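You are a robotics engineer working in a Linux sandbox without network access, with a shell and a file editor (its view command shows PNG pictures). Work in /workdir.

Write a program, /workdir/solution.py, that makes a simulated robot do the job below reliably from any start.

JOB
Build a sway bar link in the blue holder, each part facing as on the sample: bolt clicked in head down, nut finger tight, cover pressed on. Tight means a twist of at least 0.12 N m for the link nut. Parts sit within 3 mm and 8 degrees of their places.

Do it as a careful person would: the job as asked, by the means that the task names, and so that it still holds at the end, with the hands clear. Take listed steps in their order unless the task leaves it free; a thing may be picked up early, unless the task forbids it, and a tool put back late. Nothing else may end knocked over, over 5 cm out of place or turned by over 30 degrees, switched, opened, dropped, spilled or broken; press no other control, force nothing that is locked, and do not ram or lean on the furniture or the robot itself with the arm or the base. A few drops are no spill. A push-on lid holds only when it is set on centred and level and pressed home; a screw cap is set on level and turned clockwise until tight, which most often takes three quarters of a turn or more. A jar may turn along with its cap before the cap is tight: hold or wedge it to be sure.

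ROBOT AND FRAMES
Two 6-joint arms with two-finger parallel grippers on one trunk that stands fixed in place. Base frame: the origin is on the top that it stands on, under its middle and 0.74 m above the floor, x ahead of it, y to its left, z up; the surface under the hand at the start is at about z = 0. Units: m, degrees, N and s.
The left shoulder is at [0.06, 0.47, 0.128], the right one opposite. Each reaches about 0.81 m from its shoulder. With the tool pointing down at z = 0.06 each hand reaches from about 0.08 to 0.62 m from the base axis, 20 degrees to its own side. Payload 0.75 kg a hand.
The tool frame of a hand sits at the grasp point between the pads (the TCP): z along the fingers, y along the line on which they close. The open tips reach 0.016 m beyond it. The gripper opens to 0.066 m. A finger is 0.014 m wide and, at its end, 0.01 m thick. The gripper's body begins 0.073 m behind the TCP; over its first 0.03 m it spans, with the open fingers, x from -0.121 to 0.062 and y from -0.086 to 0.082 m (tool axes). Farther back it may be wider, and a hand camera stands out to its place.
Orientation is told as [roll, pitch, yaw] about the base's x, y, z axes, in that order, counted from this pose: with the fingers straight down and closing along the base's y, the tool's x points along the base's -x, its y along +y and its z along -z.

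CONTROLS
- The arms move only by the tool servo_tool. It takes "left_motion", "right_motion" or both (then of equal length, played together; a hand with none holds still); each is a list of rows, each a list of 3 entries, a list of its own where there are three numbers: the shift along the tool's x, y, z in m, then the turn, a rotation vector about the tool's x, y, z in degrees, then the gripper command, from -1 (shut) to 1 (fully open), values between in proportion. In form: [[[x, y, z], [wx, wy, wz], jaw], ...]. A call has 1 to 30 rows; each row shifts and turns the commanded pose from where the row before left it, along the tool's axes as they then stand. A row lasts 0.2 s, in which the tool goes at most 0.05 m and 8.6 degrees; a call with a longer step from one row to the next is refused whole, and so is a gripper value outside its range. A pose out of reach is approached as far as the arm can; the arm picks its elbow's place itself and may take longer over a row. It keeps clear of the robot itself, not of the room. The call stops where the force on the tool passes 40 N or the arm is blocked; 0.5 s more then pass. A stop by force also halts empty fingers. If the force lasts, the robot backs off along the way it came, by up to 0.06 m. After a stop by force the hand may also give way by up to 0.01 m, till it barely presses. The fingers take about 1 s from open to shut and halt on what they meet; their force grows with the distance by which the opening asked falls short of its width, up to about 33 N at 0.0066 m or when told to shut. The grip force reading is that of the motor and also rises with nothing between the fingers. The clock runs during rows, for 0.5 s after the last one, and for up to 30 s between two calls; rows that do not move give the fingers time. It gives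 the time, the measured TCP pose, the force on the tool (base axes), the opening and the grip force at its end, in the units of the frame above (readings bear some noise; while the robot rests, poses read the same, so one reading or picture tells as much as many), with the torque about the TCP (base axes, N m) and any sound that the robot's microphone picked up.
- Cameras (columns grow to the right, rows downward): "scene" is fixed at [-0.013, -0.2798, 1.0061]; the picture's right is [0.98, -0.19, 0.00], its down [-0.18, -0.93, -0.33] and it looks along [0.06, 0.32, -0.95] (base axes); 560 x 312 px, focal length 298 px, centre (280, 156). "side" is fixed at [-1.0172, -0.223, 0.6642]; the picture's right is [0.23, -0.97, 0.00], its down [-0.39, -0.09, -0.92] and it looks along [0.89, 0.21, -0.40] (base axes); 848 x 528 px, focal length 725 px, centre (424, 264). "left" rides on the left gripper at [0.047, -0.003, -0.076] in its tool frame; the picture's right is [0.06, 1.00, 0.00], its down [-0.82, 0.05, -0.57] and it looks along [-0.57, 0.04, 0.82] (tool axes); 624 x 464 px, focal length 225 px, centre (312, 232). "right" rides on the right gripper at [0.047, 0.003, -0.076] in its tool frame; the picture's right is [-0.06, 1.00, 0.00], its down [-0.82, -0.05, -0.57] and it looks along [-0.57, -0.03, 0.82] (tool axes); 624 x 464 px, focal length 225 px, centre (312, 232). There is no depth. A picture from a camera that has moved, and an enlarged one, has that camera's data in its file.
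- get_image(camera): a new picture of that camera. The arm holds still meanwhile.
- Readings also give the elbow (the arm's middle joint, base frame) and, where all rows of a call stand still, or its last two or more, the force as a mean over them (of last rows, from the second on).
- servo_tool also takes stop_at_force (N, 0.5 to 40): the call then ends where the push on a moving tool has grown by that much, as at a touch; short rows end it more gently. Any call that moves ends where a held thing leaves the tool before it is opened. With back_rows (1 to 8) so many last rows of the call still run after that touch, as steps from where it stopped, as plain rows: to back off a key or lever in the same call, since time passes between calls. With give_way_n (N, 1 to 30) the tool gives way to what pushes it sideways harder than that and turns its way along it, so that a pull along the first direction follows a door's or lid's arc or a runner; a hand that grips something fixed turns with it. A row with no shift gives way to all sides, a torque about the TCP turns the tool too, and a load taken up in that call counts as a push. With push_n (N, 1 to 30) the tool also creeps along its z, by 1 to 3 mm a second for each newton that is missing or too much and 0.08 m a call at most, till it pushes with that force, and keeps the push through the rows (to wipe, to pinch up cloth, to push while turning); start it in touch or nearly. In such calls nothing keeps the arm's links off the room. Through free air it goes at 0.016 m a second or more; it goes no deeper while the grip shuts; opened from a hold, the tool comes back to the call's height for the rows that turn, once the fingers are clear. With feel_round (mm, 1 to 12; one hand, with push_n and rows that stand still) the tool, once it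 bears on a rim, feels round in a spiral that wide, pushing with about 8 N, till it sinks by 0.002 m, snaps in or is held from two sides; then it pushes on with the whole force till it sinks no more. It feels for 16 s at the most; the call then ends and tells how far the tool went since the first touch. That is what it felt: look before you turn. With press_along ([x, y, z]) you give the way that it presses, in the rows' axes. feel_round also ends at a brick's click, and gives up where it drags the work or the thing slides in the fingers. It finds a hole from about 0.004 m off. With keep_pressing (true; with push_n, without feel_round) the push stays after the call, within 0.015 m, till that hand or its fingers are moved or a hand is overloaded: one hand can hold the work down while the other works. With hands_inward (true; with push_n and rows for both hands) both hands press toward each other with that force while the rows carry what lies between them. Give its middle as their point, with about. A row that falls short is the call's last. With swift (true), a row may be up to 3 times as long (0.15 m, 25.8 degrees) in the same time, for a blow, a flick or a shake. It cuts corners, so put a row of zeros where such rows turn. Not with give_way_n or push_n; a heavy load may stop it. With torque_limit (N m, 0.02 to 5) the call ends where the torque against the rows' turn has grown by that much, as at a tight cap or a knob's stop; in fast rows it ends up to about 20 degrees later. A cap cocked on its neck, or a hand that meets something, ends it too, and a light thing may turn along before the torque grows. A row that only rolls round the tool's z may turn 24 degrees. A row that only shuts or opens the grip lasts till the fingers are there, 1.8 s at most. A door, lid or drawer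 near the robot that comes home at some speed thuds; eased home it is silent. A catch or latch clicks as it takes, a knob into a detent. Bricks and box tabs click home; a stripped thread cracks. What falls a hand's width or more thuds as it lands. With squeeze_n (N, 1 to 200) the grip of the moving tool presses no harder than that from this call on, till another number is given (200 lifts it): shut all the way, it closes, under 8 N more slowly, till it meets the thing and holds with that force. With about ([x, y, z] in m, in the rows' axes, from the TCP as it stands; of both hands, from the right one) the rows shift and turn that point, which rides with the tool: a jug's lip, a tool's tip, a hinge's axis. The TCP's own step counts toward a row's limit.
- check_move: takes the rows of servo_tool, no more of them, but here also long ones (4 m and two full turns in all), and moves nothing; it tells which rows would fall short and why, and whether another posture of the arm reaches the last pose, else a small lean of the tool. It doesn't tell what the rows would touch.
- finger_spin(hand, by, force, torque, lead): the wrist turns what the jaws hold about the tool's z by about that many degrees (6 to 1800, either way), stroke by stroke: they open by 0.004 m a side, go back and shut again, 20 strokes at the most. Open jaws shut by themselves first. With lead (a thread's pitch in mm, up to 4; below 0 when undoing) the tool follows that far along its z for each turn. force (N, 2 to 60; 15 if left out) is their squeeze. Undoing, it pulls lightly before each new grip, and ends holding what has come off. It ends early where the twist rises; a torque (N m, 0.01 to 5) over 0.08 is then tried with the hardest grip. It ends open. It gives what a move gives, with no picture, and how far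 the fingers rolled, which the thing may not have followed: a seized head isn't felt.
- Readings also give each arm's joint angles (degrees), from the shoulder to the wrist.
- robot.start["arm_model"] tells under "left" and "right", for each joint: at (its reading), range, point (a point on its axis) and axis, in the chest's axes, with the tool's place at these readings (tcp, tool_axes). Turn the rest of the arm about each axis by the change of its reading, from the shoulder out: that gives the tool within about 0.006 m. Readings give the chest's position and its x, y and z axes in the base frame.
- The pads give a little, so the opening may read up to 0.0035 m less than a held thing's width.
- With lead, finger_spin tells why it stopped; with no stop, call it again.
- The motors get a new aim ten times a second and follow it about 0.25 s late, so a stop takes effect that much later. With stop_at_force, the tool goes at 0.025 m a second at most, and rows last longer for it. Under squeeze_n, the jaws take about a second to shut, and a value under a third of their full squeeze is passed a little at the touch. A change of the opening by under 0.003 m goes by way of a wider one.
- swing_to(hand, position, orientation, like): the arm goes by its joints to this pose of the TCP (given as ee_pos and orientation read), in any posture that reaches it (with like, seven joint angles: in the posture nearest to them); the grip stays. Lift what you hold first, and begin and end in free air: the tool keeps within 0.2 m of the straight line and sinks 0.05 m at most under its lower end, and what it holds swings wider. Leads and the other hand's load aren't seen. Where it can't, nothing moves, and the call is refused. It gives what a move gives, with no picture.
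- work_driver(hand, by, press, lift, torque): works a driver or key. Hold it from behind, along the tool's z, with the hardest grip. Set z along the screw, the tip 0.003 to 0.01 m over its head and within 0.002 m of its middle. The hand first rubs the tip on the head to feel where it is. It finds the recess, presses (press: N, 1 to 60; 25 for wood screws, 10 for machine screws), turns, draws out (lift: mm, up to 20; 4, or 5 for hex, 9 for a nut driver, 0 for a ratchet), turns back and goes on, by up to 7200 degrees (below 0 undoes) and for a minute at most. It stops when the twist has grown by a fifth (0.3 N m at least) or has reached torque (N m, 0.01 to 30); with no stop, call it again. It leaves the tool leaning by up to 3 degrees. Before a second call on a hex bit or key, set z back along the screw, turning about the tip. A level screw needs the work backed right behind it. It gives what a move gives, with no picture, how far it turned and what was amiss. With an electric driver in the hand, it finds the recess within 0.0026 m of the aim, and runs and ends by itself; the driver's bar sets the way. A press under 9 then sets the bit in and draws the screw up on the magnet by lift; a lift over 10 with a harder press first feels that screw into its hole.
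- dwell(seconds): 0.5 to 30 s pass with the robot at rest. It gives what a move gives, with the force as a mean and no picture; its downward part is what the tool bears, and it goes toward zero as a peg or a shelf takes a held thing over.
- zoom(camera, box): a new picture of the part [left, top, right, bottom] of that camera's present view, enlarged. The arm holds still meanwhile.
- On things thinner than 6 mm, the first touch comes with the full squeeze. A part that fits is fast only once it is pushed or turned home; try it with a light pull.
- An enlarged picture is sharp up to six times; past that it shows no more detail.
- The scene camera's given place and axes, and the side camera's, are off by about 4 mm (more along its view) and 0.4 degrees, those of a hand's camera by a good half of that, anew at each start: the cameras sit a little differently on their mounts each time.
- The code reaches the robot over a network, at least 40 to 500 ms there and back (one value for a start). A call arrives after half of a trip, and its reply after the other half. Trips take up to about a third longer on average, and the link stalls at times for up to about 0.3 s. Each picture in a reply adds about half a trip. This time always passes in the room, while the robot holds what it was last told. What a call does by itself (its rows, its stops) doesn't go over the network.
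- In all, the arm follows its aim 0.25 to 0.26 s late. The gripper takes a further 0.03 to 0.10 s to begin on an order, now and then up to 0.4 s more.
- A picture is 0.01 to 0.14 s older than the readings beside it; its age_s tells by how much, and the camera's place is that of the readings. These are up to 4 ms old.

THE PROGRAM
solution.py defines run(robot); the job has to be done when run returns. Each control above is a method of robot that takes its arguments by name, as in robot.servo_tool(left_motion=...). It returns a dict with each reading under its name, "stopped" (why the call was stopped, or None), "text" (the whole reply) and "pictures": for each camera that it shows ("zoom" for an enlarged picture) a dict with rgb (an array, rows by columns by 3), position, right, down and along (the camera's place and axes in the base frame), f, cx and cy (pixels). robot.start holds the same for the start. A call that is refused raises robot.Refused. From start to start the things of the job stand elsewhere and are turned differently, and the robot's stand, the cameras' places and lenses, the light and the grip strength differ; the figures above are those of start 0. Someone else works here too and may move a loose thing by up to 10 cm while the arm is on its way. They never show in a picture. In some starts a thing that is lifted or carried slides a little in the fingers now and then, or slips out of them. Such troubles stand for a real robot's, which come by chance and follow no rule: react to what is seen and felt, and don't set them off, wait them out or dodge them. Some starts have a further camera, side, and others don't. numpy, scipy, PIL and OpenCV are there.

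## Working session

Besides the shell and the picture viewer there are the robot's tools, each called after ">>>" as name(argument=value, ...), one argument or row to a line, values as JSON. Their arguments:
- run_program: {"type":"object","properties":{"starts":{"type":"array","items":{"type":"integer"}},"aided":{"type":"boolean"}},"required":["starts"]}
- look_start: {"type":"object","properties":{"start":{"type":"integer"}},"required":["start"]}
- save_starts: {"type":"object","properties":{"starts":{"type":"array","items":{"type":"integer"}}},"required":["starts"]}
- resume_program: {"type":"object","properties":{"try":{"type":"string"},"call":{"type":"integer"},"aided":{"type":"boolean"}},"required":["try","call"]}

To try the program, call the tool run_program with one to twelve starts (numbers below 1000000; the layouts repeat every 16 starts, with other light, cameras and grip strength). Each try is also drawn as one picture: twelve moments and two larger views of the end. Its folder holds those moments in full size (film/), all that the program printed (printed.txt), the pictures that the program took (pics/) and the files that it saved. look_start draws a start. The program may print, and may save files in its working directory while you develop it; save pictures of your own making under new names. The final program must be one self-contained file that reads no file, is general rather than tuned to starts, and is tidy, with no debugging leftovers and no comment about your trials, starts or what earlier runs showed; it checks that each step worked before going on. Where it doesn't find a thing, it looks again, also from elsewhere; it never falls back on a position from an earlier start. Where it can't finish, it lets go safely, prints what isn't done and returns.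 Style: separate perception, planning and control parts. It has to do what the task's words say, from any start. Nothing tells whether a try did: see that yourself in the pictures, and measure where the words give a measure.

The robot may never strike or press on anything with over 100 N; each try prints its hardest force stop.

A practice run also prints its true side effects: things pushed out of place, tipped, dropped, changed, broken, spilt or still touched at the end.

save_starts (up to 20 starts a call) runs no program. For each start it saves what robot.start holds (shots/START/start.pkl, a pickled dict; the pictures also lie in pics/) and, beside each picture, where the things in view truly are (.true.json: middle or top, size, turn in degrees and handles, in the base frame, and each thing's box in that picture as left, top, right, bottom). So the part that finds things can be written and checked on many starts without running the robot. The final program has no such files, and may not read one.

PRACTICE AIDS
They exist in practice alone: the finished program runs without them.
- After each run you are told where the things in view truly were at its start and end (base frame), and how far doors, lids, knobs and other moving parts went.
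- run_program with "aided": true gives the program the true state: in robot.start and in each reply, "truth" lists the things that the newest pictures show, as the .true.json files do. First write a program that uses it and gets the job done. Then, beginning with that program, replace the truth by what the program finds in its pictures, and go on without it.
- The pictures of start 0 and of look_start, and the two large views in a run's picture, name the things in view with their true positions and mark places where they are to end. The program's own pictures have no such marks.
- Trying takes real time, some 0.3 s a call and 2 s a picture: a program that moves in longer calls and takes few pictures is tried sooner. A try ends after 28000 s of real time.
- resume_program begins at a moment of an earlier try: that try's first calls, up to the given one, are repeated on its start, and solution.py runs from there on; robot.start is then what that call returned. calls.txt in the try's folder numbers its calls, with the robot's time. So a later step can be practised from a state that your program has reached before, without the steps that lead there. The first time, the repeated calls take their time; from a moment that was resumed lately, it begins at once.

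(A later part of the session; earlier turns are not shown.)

>>> run_program(
  starts=[129,131,136,141],
)

```text
start 129: the program ran to its end; ended at 642 s after 464 calls; force stops 0; side effects: link nut is still touched; picture: runs/048_start129/film.png
truly, at the start (base frame, m): dished washer middle [0.177, -0.175, 0.023], turned 97.0 degrees; red bushing middle [-0.013, -0.219, 0.01], turned -97.0 degrees; red bushing middle [0.151, 0.164, 0.029], turned 92.0 degrees; dished washer middle [0.018, 0.223, 0.018], turned 92.0 degrees; black spacer middle [0.151, -0.088, 0.028], turned 28.0 degrees; dished washer middle [0.086, 0.161, 0.023], turned 92.0 degrees; red bushing middle [0.008, 0.307, 0.01], turned 73.0 degrees; red bushing middle [0.112, -0.183, 0.029], turned 97.0 degrees; dished washer middle [0.249, -0.231, 0.018], turned 97.0 degrees; long link bolt middle [0.121, -0.248, 0.091], turned 97.0 degrees; link nut middle [0.148, 0.229, 0.023], turned 92.0 degrees; yellow nut cover middle [0.222, 0.051, 0.009], turned 139.0 degrees; bolt board middle [0.181, -0.21, 0.017], turned 97.0 degrees; nut board middle [0.084, 0.196, 0.013], turned 92.0 degrees
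truly, at the end (base frame, m): dished washer middle [0.163, -0.189, 0.018], turned 105.0 degrees; red bushing middle [-0.013, -0.219, 0.01], turned -97.0 degrees; red bushing middle [0.13, 0.0, 0.062], turned 83.0 degrees; dished washer middle [0.13, 0.0, 0.071], turned 109.0 degrees; black spacer middle [0.151, -0.088, 0.028], turned 28.0 degrees; dished washer middle [0.13, 0.0, 0.033], turned 72.0 degrees; red bushing middle [0.129, 0.0, 0.041], turned 162.0 degrees; red bushing middle [0.134, -0.178, 0.019], turned -145.0 degrees; dished washer middle [0.244, -0.247, 0.021], turned 102.0 degrees; long link bolt middle [0.13, 0.0, 0.104], turned 91.0 degrees; link nut middle [0.153, 0.208, 0.049], turned 92.0 degrees; yellow nut cover middle [0.222, 0.051, 0.009], turned 139.0 degrees; nut board middle [0.084, 0.196, 0.013], turned 92.0 degrees; sample sign middle [-0.09, 0.215, 0.023], turned 90.0 degrees; sample link middle [-0.09, 0.09, 0.094], turned 90.0 degrees; bolt board middle [0.181, -0.21, 0.017], turned 97.0 degrees
Trying again: the washer has slipped out of the fingers.
Trying again: the bushing has slipped out of the fingers.
Trying again: the washer has slipped out of the fingers.
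Trying again: the nut has slipped out of the fingers.
nut fetched

start 131: the program ran to its end; ended at 800 s after 485 calls; force stops 0; side effects: link nut is still touched; picture: runs/048_start131/film.png
truly, at the start (base frame, m): dished washer middle [0.198, -0.151, 0.023], turned 77.0 degrees; red bushing middle [0.153, -0.316, 0.01], turned -149.0 degrees; red bushing middle [0.251, 0.193, 0.029], turned 97.0 degrees; dished washer middle [0.115, 0.242, 0.018], turned 97.0 degrees; black spacer middle [-0.003, -0.195, 0.028], turned -174.0 degrees; dished washer middle [0.187, 0.185, 0.023], turned 97.0 degrees; red bushing middle [0.297, 0.276, 0.01], turned 24.0 degrees; red bushing middle [0.134, -0.137, 0.029], turned 77.0 degrees; dished washer middle [0.247, -0.228, 0.018], turned 77.0 degrees; long link bolt middle [0.12, -0.2, 0.091], turned 77.0 degrees; link nut middle [0.244, 0.257, 0.023], turned 97.0 degrees; yellow nut cover middle [0.031, 0.301, 0.009], turned -62.0 degrees; nut board middle [0.183, 0.22, 0.013], turned 97.0 degrees; bolt board middle [0.19, -0.185, 0.017], turned 77.0 degrees
truly, at the end (base frame, m): dished washer middle [0.13, -0.001, 0.033], turned 79.0 degrees; red bushing middle [0.153, -0.316, 0.01], turned -149.0 degrees; red bushing middle [0.272, 0.195, 0.019], turned 92.0 degrees; dished washer middle [0.09, 0.231, 0.013], turned 98.0 degrees; black spacer middle [-0.003, -0.195, 0.028], turned -174.0 degrees; dished washer middle [0.179, 0.167, 0.017], turned 99.0 degrees; red bushing middle [0.13, 0.0, 0.041], turned -40.0 degrees; red bushing middle [0.13, 0.0, 0.062], turned 82.0 degrees; dished washer middle [0.13, 0.0, 0.071], turned 109.0 degrees; long link bolt middle [0.13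, 0.0, 0.104], turned 90.0 degrees; link nut middle [0.274, 0.274, 0.046], turned 95.0 degrees; yellow nut cover middle [0.031, 0.301, 0.009], turned -62.0 degrees; nut board middle [0.182, 0.221, 0.013], turned 97.0 degrees; sample sign middle [-0.09, 0.215, 0.023], turned 90.0 degrees; bolt board middle [0.19, -0.185, 0.017], turned 77.0 degrees; sample link middle [-0.09, 0.09, 0.094], turned 90.0 degrees
Trying again: the washer has slipped out of the fingers.
Trying again: the bushing has slipped out of the fingers.
Trying again: the washer has slipped out of the fingers.
Trying again: the nut has slipped out of the fingers.
nut fetched

start 136: the program ran to its end; ended at 890 s after 510 calls; force stops 1, the hardest at 46 N; side effects: none; picture: runs/048_start136/film.png
truly, at the start (base frame, m): dished washer middle [0.047, 0.209, 0.023], turned -96.0 degrees; red bushing middle [0.216, -0.016, 0.01], turned 173.0 degrees; red bushing middle [0.047, -0.157, 0.029], turned -81.0 degrees; dished washer middle [0.185, -0.201, 0.018], turned -81.0 degrees; black spacer middle [0.282, 0.077, 0.028], turned 33.0 degrees; dished washer middle [0.111, -0.147, 0.023], turned -81.0 degrees; red bushing middle [0.159, 0.124, 0.01], turned 114.0 degrees; red bushing middle [0.112, 0.202, 0.029], turned -96.0 degrees; dished washer middle [-0.011, 0.28, 0.018], turned -96.0 degrees; long link bolt middle [0.119, 0.266, 0.091], turned -96.0 degrees; link nut middle [0.057, -0.221, 0.023], turned -81.0 degrees; yellow nut cover middle [0.289, -0.134, 0.009], turned 140.0 degrees; washer fluid jug middle [0.54, -0.42, 0.135], turned -82.0 degrees; grease tube middle [0.54, 0.41, 0.075], turned -96.0 degrees; sample sign middle [0.34, -0.165, 0.023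], turned -90.0 degrees; bolt board middle [0.051, 0.243, 0.017], turned -96.0 degrees
truly, at the end (base frame, m): dished washer middle [0.071, 0.214, 0.013], turned -101.0 degrees; red bushing middle [0.216, -0.016, 0.01], turned 173.0 degrees; red bushing middle [0.12, 0.051, 0.062], turned -92.0 degrees; dished washer middle [0.119, 0.05, 0.071], turned -69.0 degrees; black spacer middle [0.282, 0.077, 0.028], turned 33.0 degrees; dished washer middle [0.119, 0.05, 0.033], turned -99.0 degrees; red bushing middle [0.119, 0.05, 0.041], turned 119.0 degrees; red bushing middle [0.148, 0.241, 0.022], turned 77.0 degrees; dished washer middle [-0.006, 0.283, 0.022], turned -101.0 degrees; long link bolt middle [0.12, 0.05, 0.104], turned -90.0 degrees; link nut middle [0.08, -0.225, 0.013], turned -119.0 degrees; yellow nut cover middle [0.289, -0.134, 0.009], turned 140.0 degrees; nut board middle [0.117, -0.181, 0.013], turned -81.0 degrees; sample sign middle [0.34, -0.165, 0.023], turned -90.0 degrees; sample link middle [0.34, -0.04, 0.094], turned -90.0 degrees; grease tube middle [0.54, 0.41, 0.075], turned -96.0 degrees
Trying again: the washer has slipped out of the fingers.
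Trying again: the left arm was stopped: stopped in row 1 (left hand): the force on the tool passed its limit at 46 N (the readings are from after the stop); the commanded pose is now the measured one.
Trying again: the bushing has slipped out of the fingers.
Trying again: the washer has slipped out of the fingers.
Trying again: the nut has slipped out of the fingers.
Trying again: neither hand can get at a nut.
Trying again: neither hand can get at a nut.
Trying again: neither hand can get at a nut.
Trying again: neither hand can get at a nut.
Trying again: neither hand can get at a nut.
Trying again: neither hand can get at a nut.
FAILED nut neither hand can get at a nut

start 141: the program ran to its end; ended at 772 s after 481 calls; force stops 0; side effects: link nut is still touched; picture: runs/048_start141/film.png
truly, at the start (base frame, m): dished washer middle [0.233, 0.13, 0.023], turned -92.0 degrees; red bushing middle [0.256, 0.005, 0.01], turned -126.0 degrees; red bushing middle [0.072, -0.188, 0.029], turned -95.0 degrees; dished washer middle [0.196, -0.263, 0.018], turned -95.0 degrees; black spacer middle [0.14, -0.095, 0.036], turned 139.0 degrees; dished washer middle [0.137, -0.193, 0.023], turned -95.0 degrees; red bushing middle [0.092, -0.344, 0.01], turned -20.0 degrees; red bushing middle [0.298, 0.128, 0.029], turned -92.0 degrees; dished washer middle [0.17, 0.197, 0.018], turned -92.0 degrees; long link bolt middle [0.3, 0.193, 0.091], turned -92.0 degrees; link nut middle [0.067, -0.253, 0.023], turned -95.0 degrees; yellow nut cover middle [0.203, 0.028, 0.009], turned 169.0 degrees; sample link middle [0.34, -0.14, 0.094], turned -90.0 degrees; bolt board middle [0.234, 0.165, 0.017], turned -92.0 degrees; sample sign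 middle [0.34, -0.265, 0.023], turned -90.0 degrees; washer fluid jug middle [0.54, -0.52, 0.135], turned -82.0 degrees
truly, at the end (base frame, m): dished washer middle [0.12, -0.05, 0.033], turned -104.0 degrees; red bushing middle [0.256, 0.005, 0.01], turned -126.0 degrees; red bushing middle [0.076, -0.163, 0.019], turned -97.0 degrees; dished washer middle [0.186, -0.249, 0.021], turned -99.0 degrees; black spacer middle [0.22, -0.082, 0.028], turned -180.0 degrees; dished washer middle [0.13, -0.181, 0.021], turned -97.0 degrees; red bushing middle [0.12, -0.05, 0.041], turned 31.0 degrees; red bushing middle [0.121, -0.05, 0.062], turned -128.0 degrees; dished washer middle [0.12, -0.05, 0.071], turned -102.0 degrees; long link bolt middle [0.12, -0.05, 0.104], turned -149.0 degrees; link nut middle [0.068, -0.252, 0.058], turned -96.0 degrees; yellow nut cover middle [0.203, 0.028, 0.009], turned 169.0 degrees; nut board middle [0.135, -0.227, 0.013], turned -94.0 degrees; sample sign middle [0.34, -0.265, 0.023], turned -90.0 degrees; sample link middle [0.34, -0.14, 0.094], turned -90.0 degrees; grease tube middle [0.54, 0.31, 0.075], turned -96.0 degrees
Trying again: the washer has slipped out of the fingers.
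Trying again: the bushing has slipped out of the fingers.
Trying again: the washer has slipped out of the fingers.
Trying again: the nut has slipped out of the fingers.
nut fetched
```

```bash
cd /workdir/dev; for d in ../runs/048_*; do echo == $d; grep "DROPP\|TROUBLE\|CHECKPOINT step\|CHECKPOINT nut\|SET DOWN\|Error" $d/notes.txt | cut -c1-120; done
```

```text
== ../runs/048_start129
[48] CHECKPOINT step 0 t=131
[87] CHECKPOINT step 1 t=186
[98] DROPPING washer [ 177.63 -188.18   77.61]
[100] TROUBLE the washer has slipped out of the fingers
[144] CHECKPOINT step 2 t=276
[295] CHECKPOINT step 3 t=361
[306] DROPPING bushing [ 129.6  -206.54   99.37]
[308] TROUBLE the bushing has slipped out of the fingers
[367] CHECKPOINT step 4 t=487
[379] DROPPING washer [ 254.64 -244.96   85.22]
[381] TROUBLE the washer has slipped out of the fingers
[425] CHECKPOINT nut t=588
[436] DROPPING nut [162.01 205.83  83.97]
[438] TROUBLE the nut has slipped out of the fingers
== ../runs/048_start131
[49] CHECKPOINT step 0 t=139
[110] CHECKPOINT step 1 t=218
[120] DROPPING washer [176.54 168.23  89.58]
[122] TROUBLE the washer has slipped out of the fingers
[203] CHECKPOINT step 2 t=358
[234] CHECKPOINT step 3 t=414
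[242] DROPPING bushing [267.43 193.05  72.57]
[244] TROUBLE the bushing has slipped out of the fingers
[327] CHECKPOINT step 4 t=564
[340] DROPPING washer [ 87.82 230.43  80.73]
[342] TROUBLE the washer has slipped out of the fingers
[416] CHECKPOINT nut t=695
[426] DROPPING nut [255.73 252.57  72.37]
[428] TROUBLE the nut has slipped out of the fingers
== ../runs/048_start136
[65] CHECKPOINT step 0 t=152
[128] CHECKPOINT step 1 t=240
[140] DROPPING washer [ 74.34 209.73  79.76]
[142] TROUBLE the washer has slipped out of the fingers
[211] CHECKPOINT step 2 t=374
[224] TROUBLE the left arm was stopped: stopped in row 1 (left hand): the force on the tool passed its limit at 46 N (th
[272] CHECKPOINT step 3 t=468
[282] DROPPING bushing [120.96 208.55  99.82]
[284] TROUBLE the bushing has slipped out of the fingers
[330] CHECKPOINT step 4 t=596
[343] DROPPING washer [ -0.44 284.99  68.79]
[345] TROUBLE the washer has slipped out of the fingers
[396] CHECKPOINT nut t=705
[409] DROPPING nut [  64.15 -225.35   82.36]
[411] TROUBLE the nut has slipped out of the fingers
[426] TROUBLE neither hand can get at a nut
[440] TROUBLE neither hand can get at a nut
[454] TROUBLE neither hand can get at a nut
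[468] TROUBLE neither hand can get at a nut
[482] TROUBLE neither hand can get at a nut
[496] TROUBLE neither hand can get at a nut
[510] TROUBLE neither hand can get at a nut
== ../runs/048_start141
[57] SET DOWN [221.01 -78.06  28.02] axis [ 0.  0. -1.] tilt 0.6046292574329446
[64] CHECKPOINT step 0 t=172
[124] CHECKPOINT step 1 t=265
[133] DROPPING washer [ 131.38 -181.61   80.25]
[135] TROUBLE the washer has slipped out of the fingers
[178] CHECKPOINT step 2 t=359
[294] CHECKPOINT step 3 t=437
[305] DROPPING bushing [  74.73 -164.22   85.82]
[307] TROUBLE the bushing has slipped out of the fingers
[353] CHECKPOINT step 4 t=580
[365] DROPPING washer [ 187.05 -247.71   83.42]
[367] TROUBLE the washer has slipped out of the fingers
[414] CHECKPOINT nut t=682
[425] DROPPING nut [  69.61 -249.22   87.66]
[427] TROUBLE the nut has slipped out of the fingers
```

```bash
cd /workdir; wc -l src/*; ls dev; cat dev/mk.sh; cat dev/y5.py; cat dev/y6.py; cat dev/z4.py
```

```text
   110 src/a1_geom.py
    60 src/a2_arm.py
   145 src/b_shapes.py
   228 src/c_fit.py
    85 src/d_models.py
   147 src/e_calib.py
    83 src/f_eyes.py
   271 src/g_detect.py
   198 src/h_space.py
   223 src/i_scene.py
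   379 src/j_plan.py
   238 src/k_hand.py
   155 src/l_rig.py
   177 src/m_skills.py
   212 src/n_build.py
   131 src/o_job.py
  2842 total
an1.py
ba.pkl
ba.py
both.sh
c1.py
c2.py
c3.py
c4.py
c5.py
c6.py
c7.py
c8.py
c9.py
cal.pkl
cal2.pkl
cm.py
cm2.py
e1.py
e2.py
e3.py
e4.py
ed.py
finger.pkl
g1.py
g10.py
g11.py
g12.py
g13.py
g14.py
g15.py
g16.py
g17.py
g18.py
g19.py
g2.py
g20.py
g21.py
g22.py
g23.py
g24.py
g25.py
g26.py
g27.py
g3.py
g30.py
g31.py
g32.py
g33.py
g34.py
g35.py
g4.py
g40.py
g41.py
g42.py
g43.py
g5.py
g6.py
g7.py
g8.py
g9.py
kin.py
lags.py
mk.sh
mont.py
q.py
rep.sh
sag.py
t1.py
t2.py
vl.py
x1.py
x10.py
x11.py
x12.py
x2.py
x3.py
x4.py
x5.py
x6.py
x7.py
x8.py
x9.py
xlib.py
y1.py
y2.py
y3.py
y4.py
y5.py
y6.py
z1.py
z2.py
z3.py
z4.py
#!/bin/bash
cd /workdir/dev; (echo "import os;os.environ['OPENBLAS_NUM_THREADS']='1'"; cat ../src/*.py xlib.py $@) > ../solution.py; python3 -m pyflakes ../solution.py 2>/dev/null | grep -v 'imported but' ; python3 -c "import ast;ast.parse(open('../solution.py').read())"
quiet()
quiet()
_check=Handling.check_load;_take=Handling.take
ARMED=[];RNG=None
def take(self,grasp):
    self.fresh=True;_take(self,grasp)
def check_load(self,hand):
    if getattr(self,'fresh',False) and ARMED and hand.load.kind is ARMED[0] and hand.holds:
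        ARMED.pop(0);d=RNG.uniform(*SIDEWAYS)*MM*heading(RNG.uniform(0,7))+RNG.uniform(0,30)*MM*UP
        try: hand.slide(hand.pose.moved(d))
        except Stuck: pass
        note('DROPPING',hand.load.kind.name,hand.pose.p*1000);hand.open(hand.width+8*MM);hand.open(0)
    self.fresh=False
    return _check(self,hand)
Handling.take=take;Handling.check_load=check_load
SIDEWAYS=(2,25)
def begin(robot):
    global RNG
    RNG=np.random.default_rng(int(abs(robot.start['left_ee_pos'][0])*1e4+robot.start['pictures']['scene']['f']*1e3))
    job=Job(robot);job.rig.draw_back();job.persist(lambda f: job.rig.get_bearings(),3);checkpoint(job,'bearings');job.persist(job.prepare,8)
    return job
def steps(job,n,drop):
    while job.done<n:
        if job.done in drop: ARMED.append(job.step.kind)
        checkpoint(job,'step %d'%job.done);job.persist(job.work,10);job.done,job.heard=job.done+1,len(job.rig.link.sounds)
def main(robot):
    job=begin(robot);H=job.builder.handling
    try: steps(job,5,(1,3,4))
    except Stuck as e: print('FAILED',job.done,e);job.withdraw()
    job.done=10;ARMED[:]=[NUT];checkpoint(job,'nut')
    def act(f):
        if f: job.rig.survey()
        return H.fetch(STEPS[10])
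    try: job.persist(act,8);print('nut fetched')
    except Stuck as e: print('FAILED nut',e)
```

```bash
cd /workdir; cat src/o_job.py src/n_build.py
```

```text
# ======================================================================
# Control: the job
# ======================================================================

class Job:
    """Works through the steps, checks each, and gets over what goes wrong on the way."""

    def __init__(self, robot):
        self.rig = Rig(robot)
        self.scene, self.builder = self.rig.scene, Builder(self.rig)
        self.done, self.heard = 0, 0

    @property
    def step(self):
        return STEPS[min(self.done, len(STEPS) - 1)]

    def seen_on_link(self, step):
        """The pose in which a step's part is seen on the link, from one of a few sides, if it is."""
        seat = step.seat(self.scene.fixture("holder"))
        shape, pose = (BOLT_END, bolt_end(seat.p)) if step.kind is BOLT else (step.kind.shape, seat)
        for turn in np.array([0, 60, -60]) * DEG:
            hand = self.rig.look_at(pose.p, 25 * DEG, 0.1, turn)
            for rise in np.array([0, 5, 10] if step.kind in (NUT, COVER) else [0]) * MM:
                fit = self.builder.sight(hand, shape, pose.moved(rise * UP), 6 * MM)
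                if fit.score > 0.4:
                    return seat.moved(fit.pose.p - pose.p)
        return None

    def is_seated(self, step):
        pose = self.seen_on_link(step)
        return pose is not None and abs(pose.p[2] - step.seat(self.scene.fixture("holder")).p[2]) < 4 * MM

    def trace(self, step):
        """Find out whether a step's part, which no hand holds, is on the link or on the table."""
        stack = self.scene.stack
        if len(stack) > self.done:
            pose = self.seen_on_link(step)
            stack[-1].unseen = pose is None
            if pose is not None:
                stack[-1].pose = pose
                return
        self.rig.survey()
        if not self.scene.lacks(step.kind):
            del stack[self.done:]
            self.builder.tight &= step.kind is not NUT

    def work(self, failures):
        """Do the present step, or what is left of it, and check it."""
        step = self.step
        if failures:
            self.recover(failures)
        if len(self.scene.stack) == self.done:
            self.builder.mount(step)
        elif step.kind is NUT and not self.builder.tight:
            self.builder.resume_nut()
        elif step.kind is not NUT and not self.is_seated(step):
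            self.builder.push_home(step)
        if not self.is_seated(step):
            raise Stuck(f"the {step.kind.name} is not seen in its place")
        self.scene.stack[-1].unseen = False
        catch, since = (step, self.heard) if step.kind is COVER else (STEPS[0], 0)
        if not self.rig.link.latched(since):
            self.builder.push_home(catch)
            if not self.rig.link.latched(since):
                raise Stuck(f"the {catch.kind.name} does not click in")

    def free_hands(self):
        for hand in self.rig.hands.values():
            if hand.adrift or not hand.parked:
                self.builder.back_off(hand, self.step)

    def recover(self, failures):
        """Look again for what was lost; a part that keeps failing is set down, to be grasped anew."""
        hand = self.rig.loaded_hand()
        if hand is None:
            self.trace(self.step)
        elif failures % 3 == 0 and self.step.kind is not BOLT:
            self.builder.handling.set_down(hand, self.step)

    def persist(self, action, tries):
        """Try an action, which is told how often it has failed, until it works."""
        for failures in range(tries):
            try:
                if failures:
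                    self.free_hands()
                return action(failures)
            except Stuck as trouble:
                note('TROUBLE', trouble)
                if failures == tries - 1:
                    raise
                print(f"Trying again: {trouble}.")

    def prepare(self, failures):
        if failures and self.rig.loaded_hand() is None:
            self.rig.survey()
        for part in self.scene.waiting(SPACER):
            self.builder.handling.examine(part)
        self.builder.handling.make_room()

    def build(self):
        self.rig.draw_back()
        self.persist(lambda failures: self.rig.get_bearings(), 3)
        checkpoint(self, 'bearings')  #D
        self.persist(self.prepare, 8)
        while self.done < len(STEPS):
            checkpoint(self, 'step %d' % self.done)  #D
            self.persist(self.work, 10)
            self.done, self.heard = self.done + 1, len(self.rig.link.sounds)

    def withdraw(self):
        """Set down whatever is still held, and take the hands away from the work."""
        with suppress(Stuck):
            self.free_hands()
        for hand in self.rig.hands.values():
            with suppress(Stuck):
                if hand.load:
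                    self.builder.handling.set_down(hand, self.step)
            with suppress(Stuck):
                self.rig.park(hand)


def main(robot):
    job = Job(robot)
    try:
        job.build()
        print("The link is built: bolt clicked in, nut tight, cover pressed on.")
    except Stuck as trouble:
        print(f"Stopped, because {trouble}. Not done:", ", ".join(step.kind.name for step in STEPS[job.done:]))
    job.withdraw()


# ======================================================================
# Control: building the link
# ======================================================================

SEEK = [0.35 * MM * np.sqrt(max(k - 2, 0)) * heading(2.4 * k) for k in range(14)]
STROKE, TWIST_STEP, MOST_TORQUE = 300 * DEG, 17 * DEG, 0.3


class Builder:
    """Puts the parts on the link."""

    def __init__(self, rig):
        self.rig, self.scene, self.eyes, self.planner = rig, rig.scene, rig.eyes, rig.planner
        self.handling, self.tight = Handling(rig), False

    def sight(self, hand, shape, pose, reach):
        """Fit a piece of the link in a picture from a hand's camera."""
        view = self.eyes.at(hand.side, corners(shape, pose), reach + 2 * MM)
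        own = [part for part in self.scene.stack if part.kind.shape is (BOLT.shape if shape is BOLT_END else shape)][-1:]
        hiders = self.rig.hiders(hand, pose.p, own)
        prior = spread((3 * MM, 3 * MM, 1.5 * MM), 1.5 * DEG, 20 * DEG)
        fit = best_of(locate(view, shape, start, prior, reach, hiders) for start in spins(shape, pose))
        note('sight', round(fit.score, 2), fit.count, fit.pose.minus(pose) * np.repeat([1000, 1 / DEG], 3), fit.pose.p * 1000)
        return fit

    def sight_top(self, hand, shape, pose, reach=7 * MM):
        fit = self.sight(hand, shape, pose, reach)
        if fit.score < FOUND or abs(fit.pose.p[2] - pose.p[2]) > 6 * MM:
            raise Stuck("the top of the link is not seen")
        return Pose(rot_z(fit.pose.yaw), fit.pose.p)

    def sight_tip(self, hand, offer):
        """Aim an offer at the top of the link as the hand's own camera sees it."""
        self.rig.come_down(hand, self.planner.tip_lookout(hand, offer, self.eyes.lens(hand.side)))
        self.keep_hold(hand)
        shape, pose = offer.step.target(offer.place)
        offer.place = self.sight_top(hand, shape, pose)((offer.step.entry - pose.p[2]) * UP)

    def sight_pocket(self, hand, offer):
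        """Aim an offer at the holder's pocket as the hand's own camera sees it."""
        self.rig.come_down(hand, offer.tool(12 * MM))
        self.rig.sight_fixture(hand, "holder")
        self.keep_hold(hand)
        holder = self.scene.fixture("holder")
        offer.seat, offer.place = offer.step.seat(holder), holder.p + offer.step.entry * UP

    def depth(self, hand, offer):
        return offer.place[2] - hand.pose(offer.mouth)[2]

    def hover(self, hand, offer, shift=0.0):
        """Hold the load just over its entry, where the shoulder alone will lower it in."""
        for looks in range(4):
            goal = hand.raised(offer.tool().moved(shift), 4 * MM, offer.mouth)
            if norm(goal(offer.mouth) - hand.pose(offer.mouth)) > 6 * MM:
                hand.slide(hand.raised(goal, 3 * MM, offer.mouth))
            if not hand.settle(goal, offer.mouth, (0.65 if looks else 0.4) * MM, (2 if looks else 1.5) * MM) and looks:
                return
            self.keep_hold(hand)

    def keep_hold(self, hand):
        if self.handling.check_load(hand) > 8 * DEG:
            raise Stuck(f"the {hand.load.kind.name} has turned in the fingers")

    def enter(self, hand, offer, is_in, presses):
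        """Lower the load until it has gone in; where it bears on the rim, lift it and try again."""
        for shift in SEEK:
            self.hover(hand, offer, shift)
            hand.sink(6 * MM - self.depth(hand, offer), offer.mouth)
            note('sunk', (hand.pose(offer.mouth) - offer.place) * 1000)
            for press in presses:
                if self.depth(hand, offer) > 2 * MM and not is_in():
                    hand.sink(press * MM, offer.mouth)
                    note('pressed', press, (hand.pose(offer.mouth) - offer.place) * 1000, hand.force)
            if is_in():
                return
            hand.sink(-4 * MM - self.depth(hand, offer), offer.mouth)
            self.keep_hold(hand)
        raise Stuck(f"the {offer.step.kind.name} does not go in")

    def hand_over(self, hand, step):
        """From here on the load belongs to the link."""
        pose = hand.pose * hand.load.pose if step.kind is NUT else step.seat(self.scene.fixture("holder"))
        self.scene.stack.append(Part(step.kind, pose, 0.0))
        hand.load = None

    def release(self, hand, offer, height):
        self.hand_over(hand, offer.step)
        hand.relax()
        self.handling.let_go(hand)
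        hand.slide(offer.tool(height))

    def click_in(self, hand, offer, presses):
        heard = len(self.rig.link.sounds)
        self.enter(hand, offer, lambda: self.rig.link.latched(heard), presses)

    def seat_bolt(self, hand, offer):
        self.sight_pocket(hand, offer)
        self.click_in(hand, offer, (7, 10, 13))
        self.release(hand, offer, 25 * MM)

    def thread_on(self, hand, offer):
        self.sight_tip(hand, offer)
        deepest = self.planner.deepest(hand, offer)
        self.enter(hand, offer, lambda: self.depth(hand, offer) > 7 * MM, (6, 7))
        self.keep_hold(hand)
        while deepest - self.depth(hand, offer) > 4 * MM:
            depth = self.depth(hand, offer)
            hand.slide(offer.tool(-min(deepest, depth + 25 * MM)), free=False)
            note('down', (hand.pose(offer.mouth) - offer.place) * 1000)
            if self.depth(hand, offer) < depth + 2 * MM:
                break
        self.release(hand, offer, 8 * MM)

    def start_nut(self, hand, offer):
        self.sight_tip(hand, offer)
        self.enter(hand, offer, lambda: self.depth(hand, offer) > 1.6 * MM, ())
        self.hand_over(hand, offer.step)
        self.run_down(hand)

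    def stroke(self, hand, nut):
        """Turn the gripped nut for as far as the wrist goes; returns whether it resisted before that.

        A tight nut stops the wrist by its torque or, if the grip is too weak for that, forces the pads apart."""
        held, narrowest, resists = hand.pose.inv * nut.pose, hand.width, False
        hand.sink(THREAD_PITCH + 1.3 * MM, held.p)
        while hand.aim[5] < STROKE / 2 and not resists:
            resists = hand.twist(TWIST_STEP, MOST_TORQUE) or hand.width > narrowest + 1 * MM
            narrowest = min(narrowest, hand.width)
            note('   twist %.0f %.2f %.1f %.1f' % (hand.q[5] / DEG, hand.torque[2], hand.width * 1000, hand.pose.p[2] * 1000))
        note('stroke', resists, hand.q[5] / DEG, ((hand.pose * held).p - nut.pose.p) * 1000, (hand.pose * held).p * 1000, hand.torque, hand.width)
        nut.pose = hand.pose * held
        return resists

    def reach_over(self, shape, pose):
        """Bring an empty hand over a piece at the top of the link; returns it, and where its camera sees the piece."""
        side, tool = self.planner.over_link(BOLT_TOP + 16 * MM)
        hand = self.rig.hands[side]
        hand.set_opening(NUT.width + 11 * MM)
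        self.rig.come_down(hand, tool)
        pose = self.sight_top(hand, shape, pose)
        hand.settle(tool.moved(flat(pose.p - tool.p)), TIP_Z * UP)
        return hand, pose

    def grip_nut(self, hand, nut):
        """With the open fingers around the nut, wind the wrist back and shut them on two of its flats."""
        grasp = nut_grasp(nut.pose, waist_toward(hand.side, nut.pose.p) + STROKE / 2 - 20 * DEG)
        hand.roll(hand.read_joints(grasp)[5])
        nut.pose = self.sight_top(hand, NUT.shape, Pose(rot_z(nut.pose.yaw), nut.pose.p), 3 * MM)
        hand.settle(nut_grasp(nut.pose, Pose(grasp.R @ DOWN).yaw), TIP_Z * UP, 0.5 * MM, 0.8 * MM)
        hand.open(0, rest=3)
        note('gripped', round(hand.width * 1000, 1), hand.q[5] / DEG)
        if abs(hand.width - NUT.width) > 2.5 * MM:
            raise Stuck("the fingers do not get hold of the nut")

    def run_down(self, hand):
        """Turn the nut that the fingers grip, stroke by stroke, until it is tight on its seat."""
        nut = self.scene.stack[-1]
        for _ in range(14):
            stopped = self.stroke(hand, nut)
            self.tight = stopped and nut.pose.p[2] < NUT_HEIGHT + 4 * MM
            hand.relax()
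            hand.open(NUT.width + 11 * MM)
            if self.tight:
                return hand.rise(self.planner.way_out(hand))
            self.grip_nut(hand, nut)
        raise Stuck("the nut does not get tight")

    def resume_nut(self):
        nut = self.scene.stack[-1]
        hand, nut.pose = self.reach_over(NUT.shape, Pose(None, nut.pose.p))
        hand.slide(nut_grasp(nut.pose, Pose(hand.pose.R @ DOWN).yaw))
        self.grip_nut(hand, nut)
        self.run_down(hand)

    def press_cover(self, hand, offer):
        self.sight_tip(hand, offer)
        self.click_in(hand, offer, (6, 9, 13, 18))
        hand.sink(6 * MM, offer.mouth)
        self.release(hand, offer, 14 * MM)

    def push_home(self, step):
        """Press on a mounted part with the fingertips; on a ring, they straddle the bolt."""
        seat = step.seat(self.scene.fixture("holder"))
        hand, _ = self.reach_over(*((COVER.shape, seat) if step.kind is COVER else (BOLT_END, bolt_end(seat.p))))
        hand.open({BOLT: 0, COVER: 10 * MM}.get(step.kind, 14 * MM))
        start = hand.pose
        room = start(TIP_Z * UP)[2] - max(step.height + step.kind.half, BOLT_TOP - 0.05)
        for depth in np.arange(room, 0, -10 * MM)[::-1]:
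            hand.slide(start.moved(-depth * UP), free=False)
            if hand.pose.p[2] > start.p[2] - depth + 5 * MM:
                break
        hand.sink(10 * MM, TIP_Z * UP)
        hand.slide(start, free=False)

    def back_off(self, hand, step):
        """Free a hand from where a step broke off; a ring that is on the bolt, or a part lost over it, stays there."""
        if hand.load and hand.load.kind is step.kind:
            place = hand.pose(hand.load.pose.p) - self.scene.fixture("holder").p
            threaded = step.kind not in (BOLT, NUT, COVER) and place[2] + step.mouth < BOLT_TOP - 7 * MM
            if norm(flat(place)) < 20 * MM and (threaded or not hand.holds):
                self.hand_over(hand, step)
        if not hand.holds:
            self.handling.let_go(hand)
        hand.rise(self.planner.way_out(hand))

    def mount(self, step):
        hand, offer = self.handling.fetch(step)
        note('OFFER', hand.side, 'cost %.1f' % offer.cost, joints_for(hand.side, offer.tool()) / DEG)
        checkpoint(self.rig, 'held ' + step.kind.name)  #D
        {BOLT: self.seat_bolt, NUT: self.start_nut, COVER: self.press_cover}.get(step.kind, self.thread_on)(hand, offer)
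```

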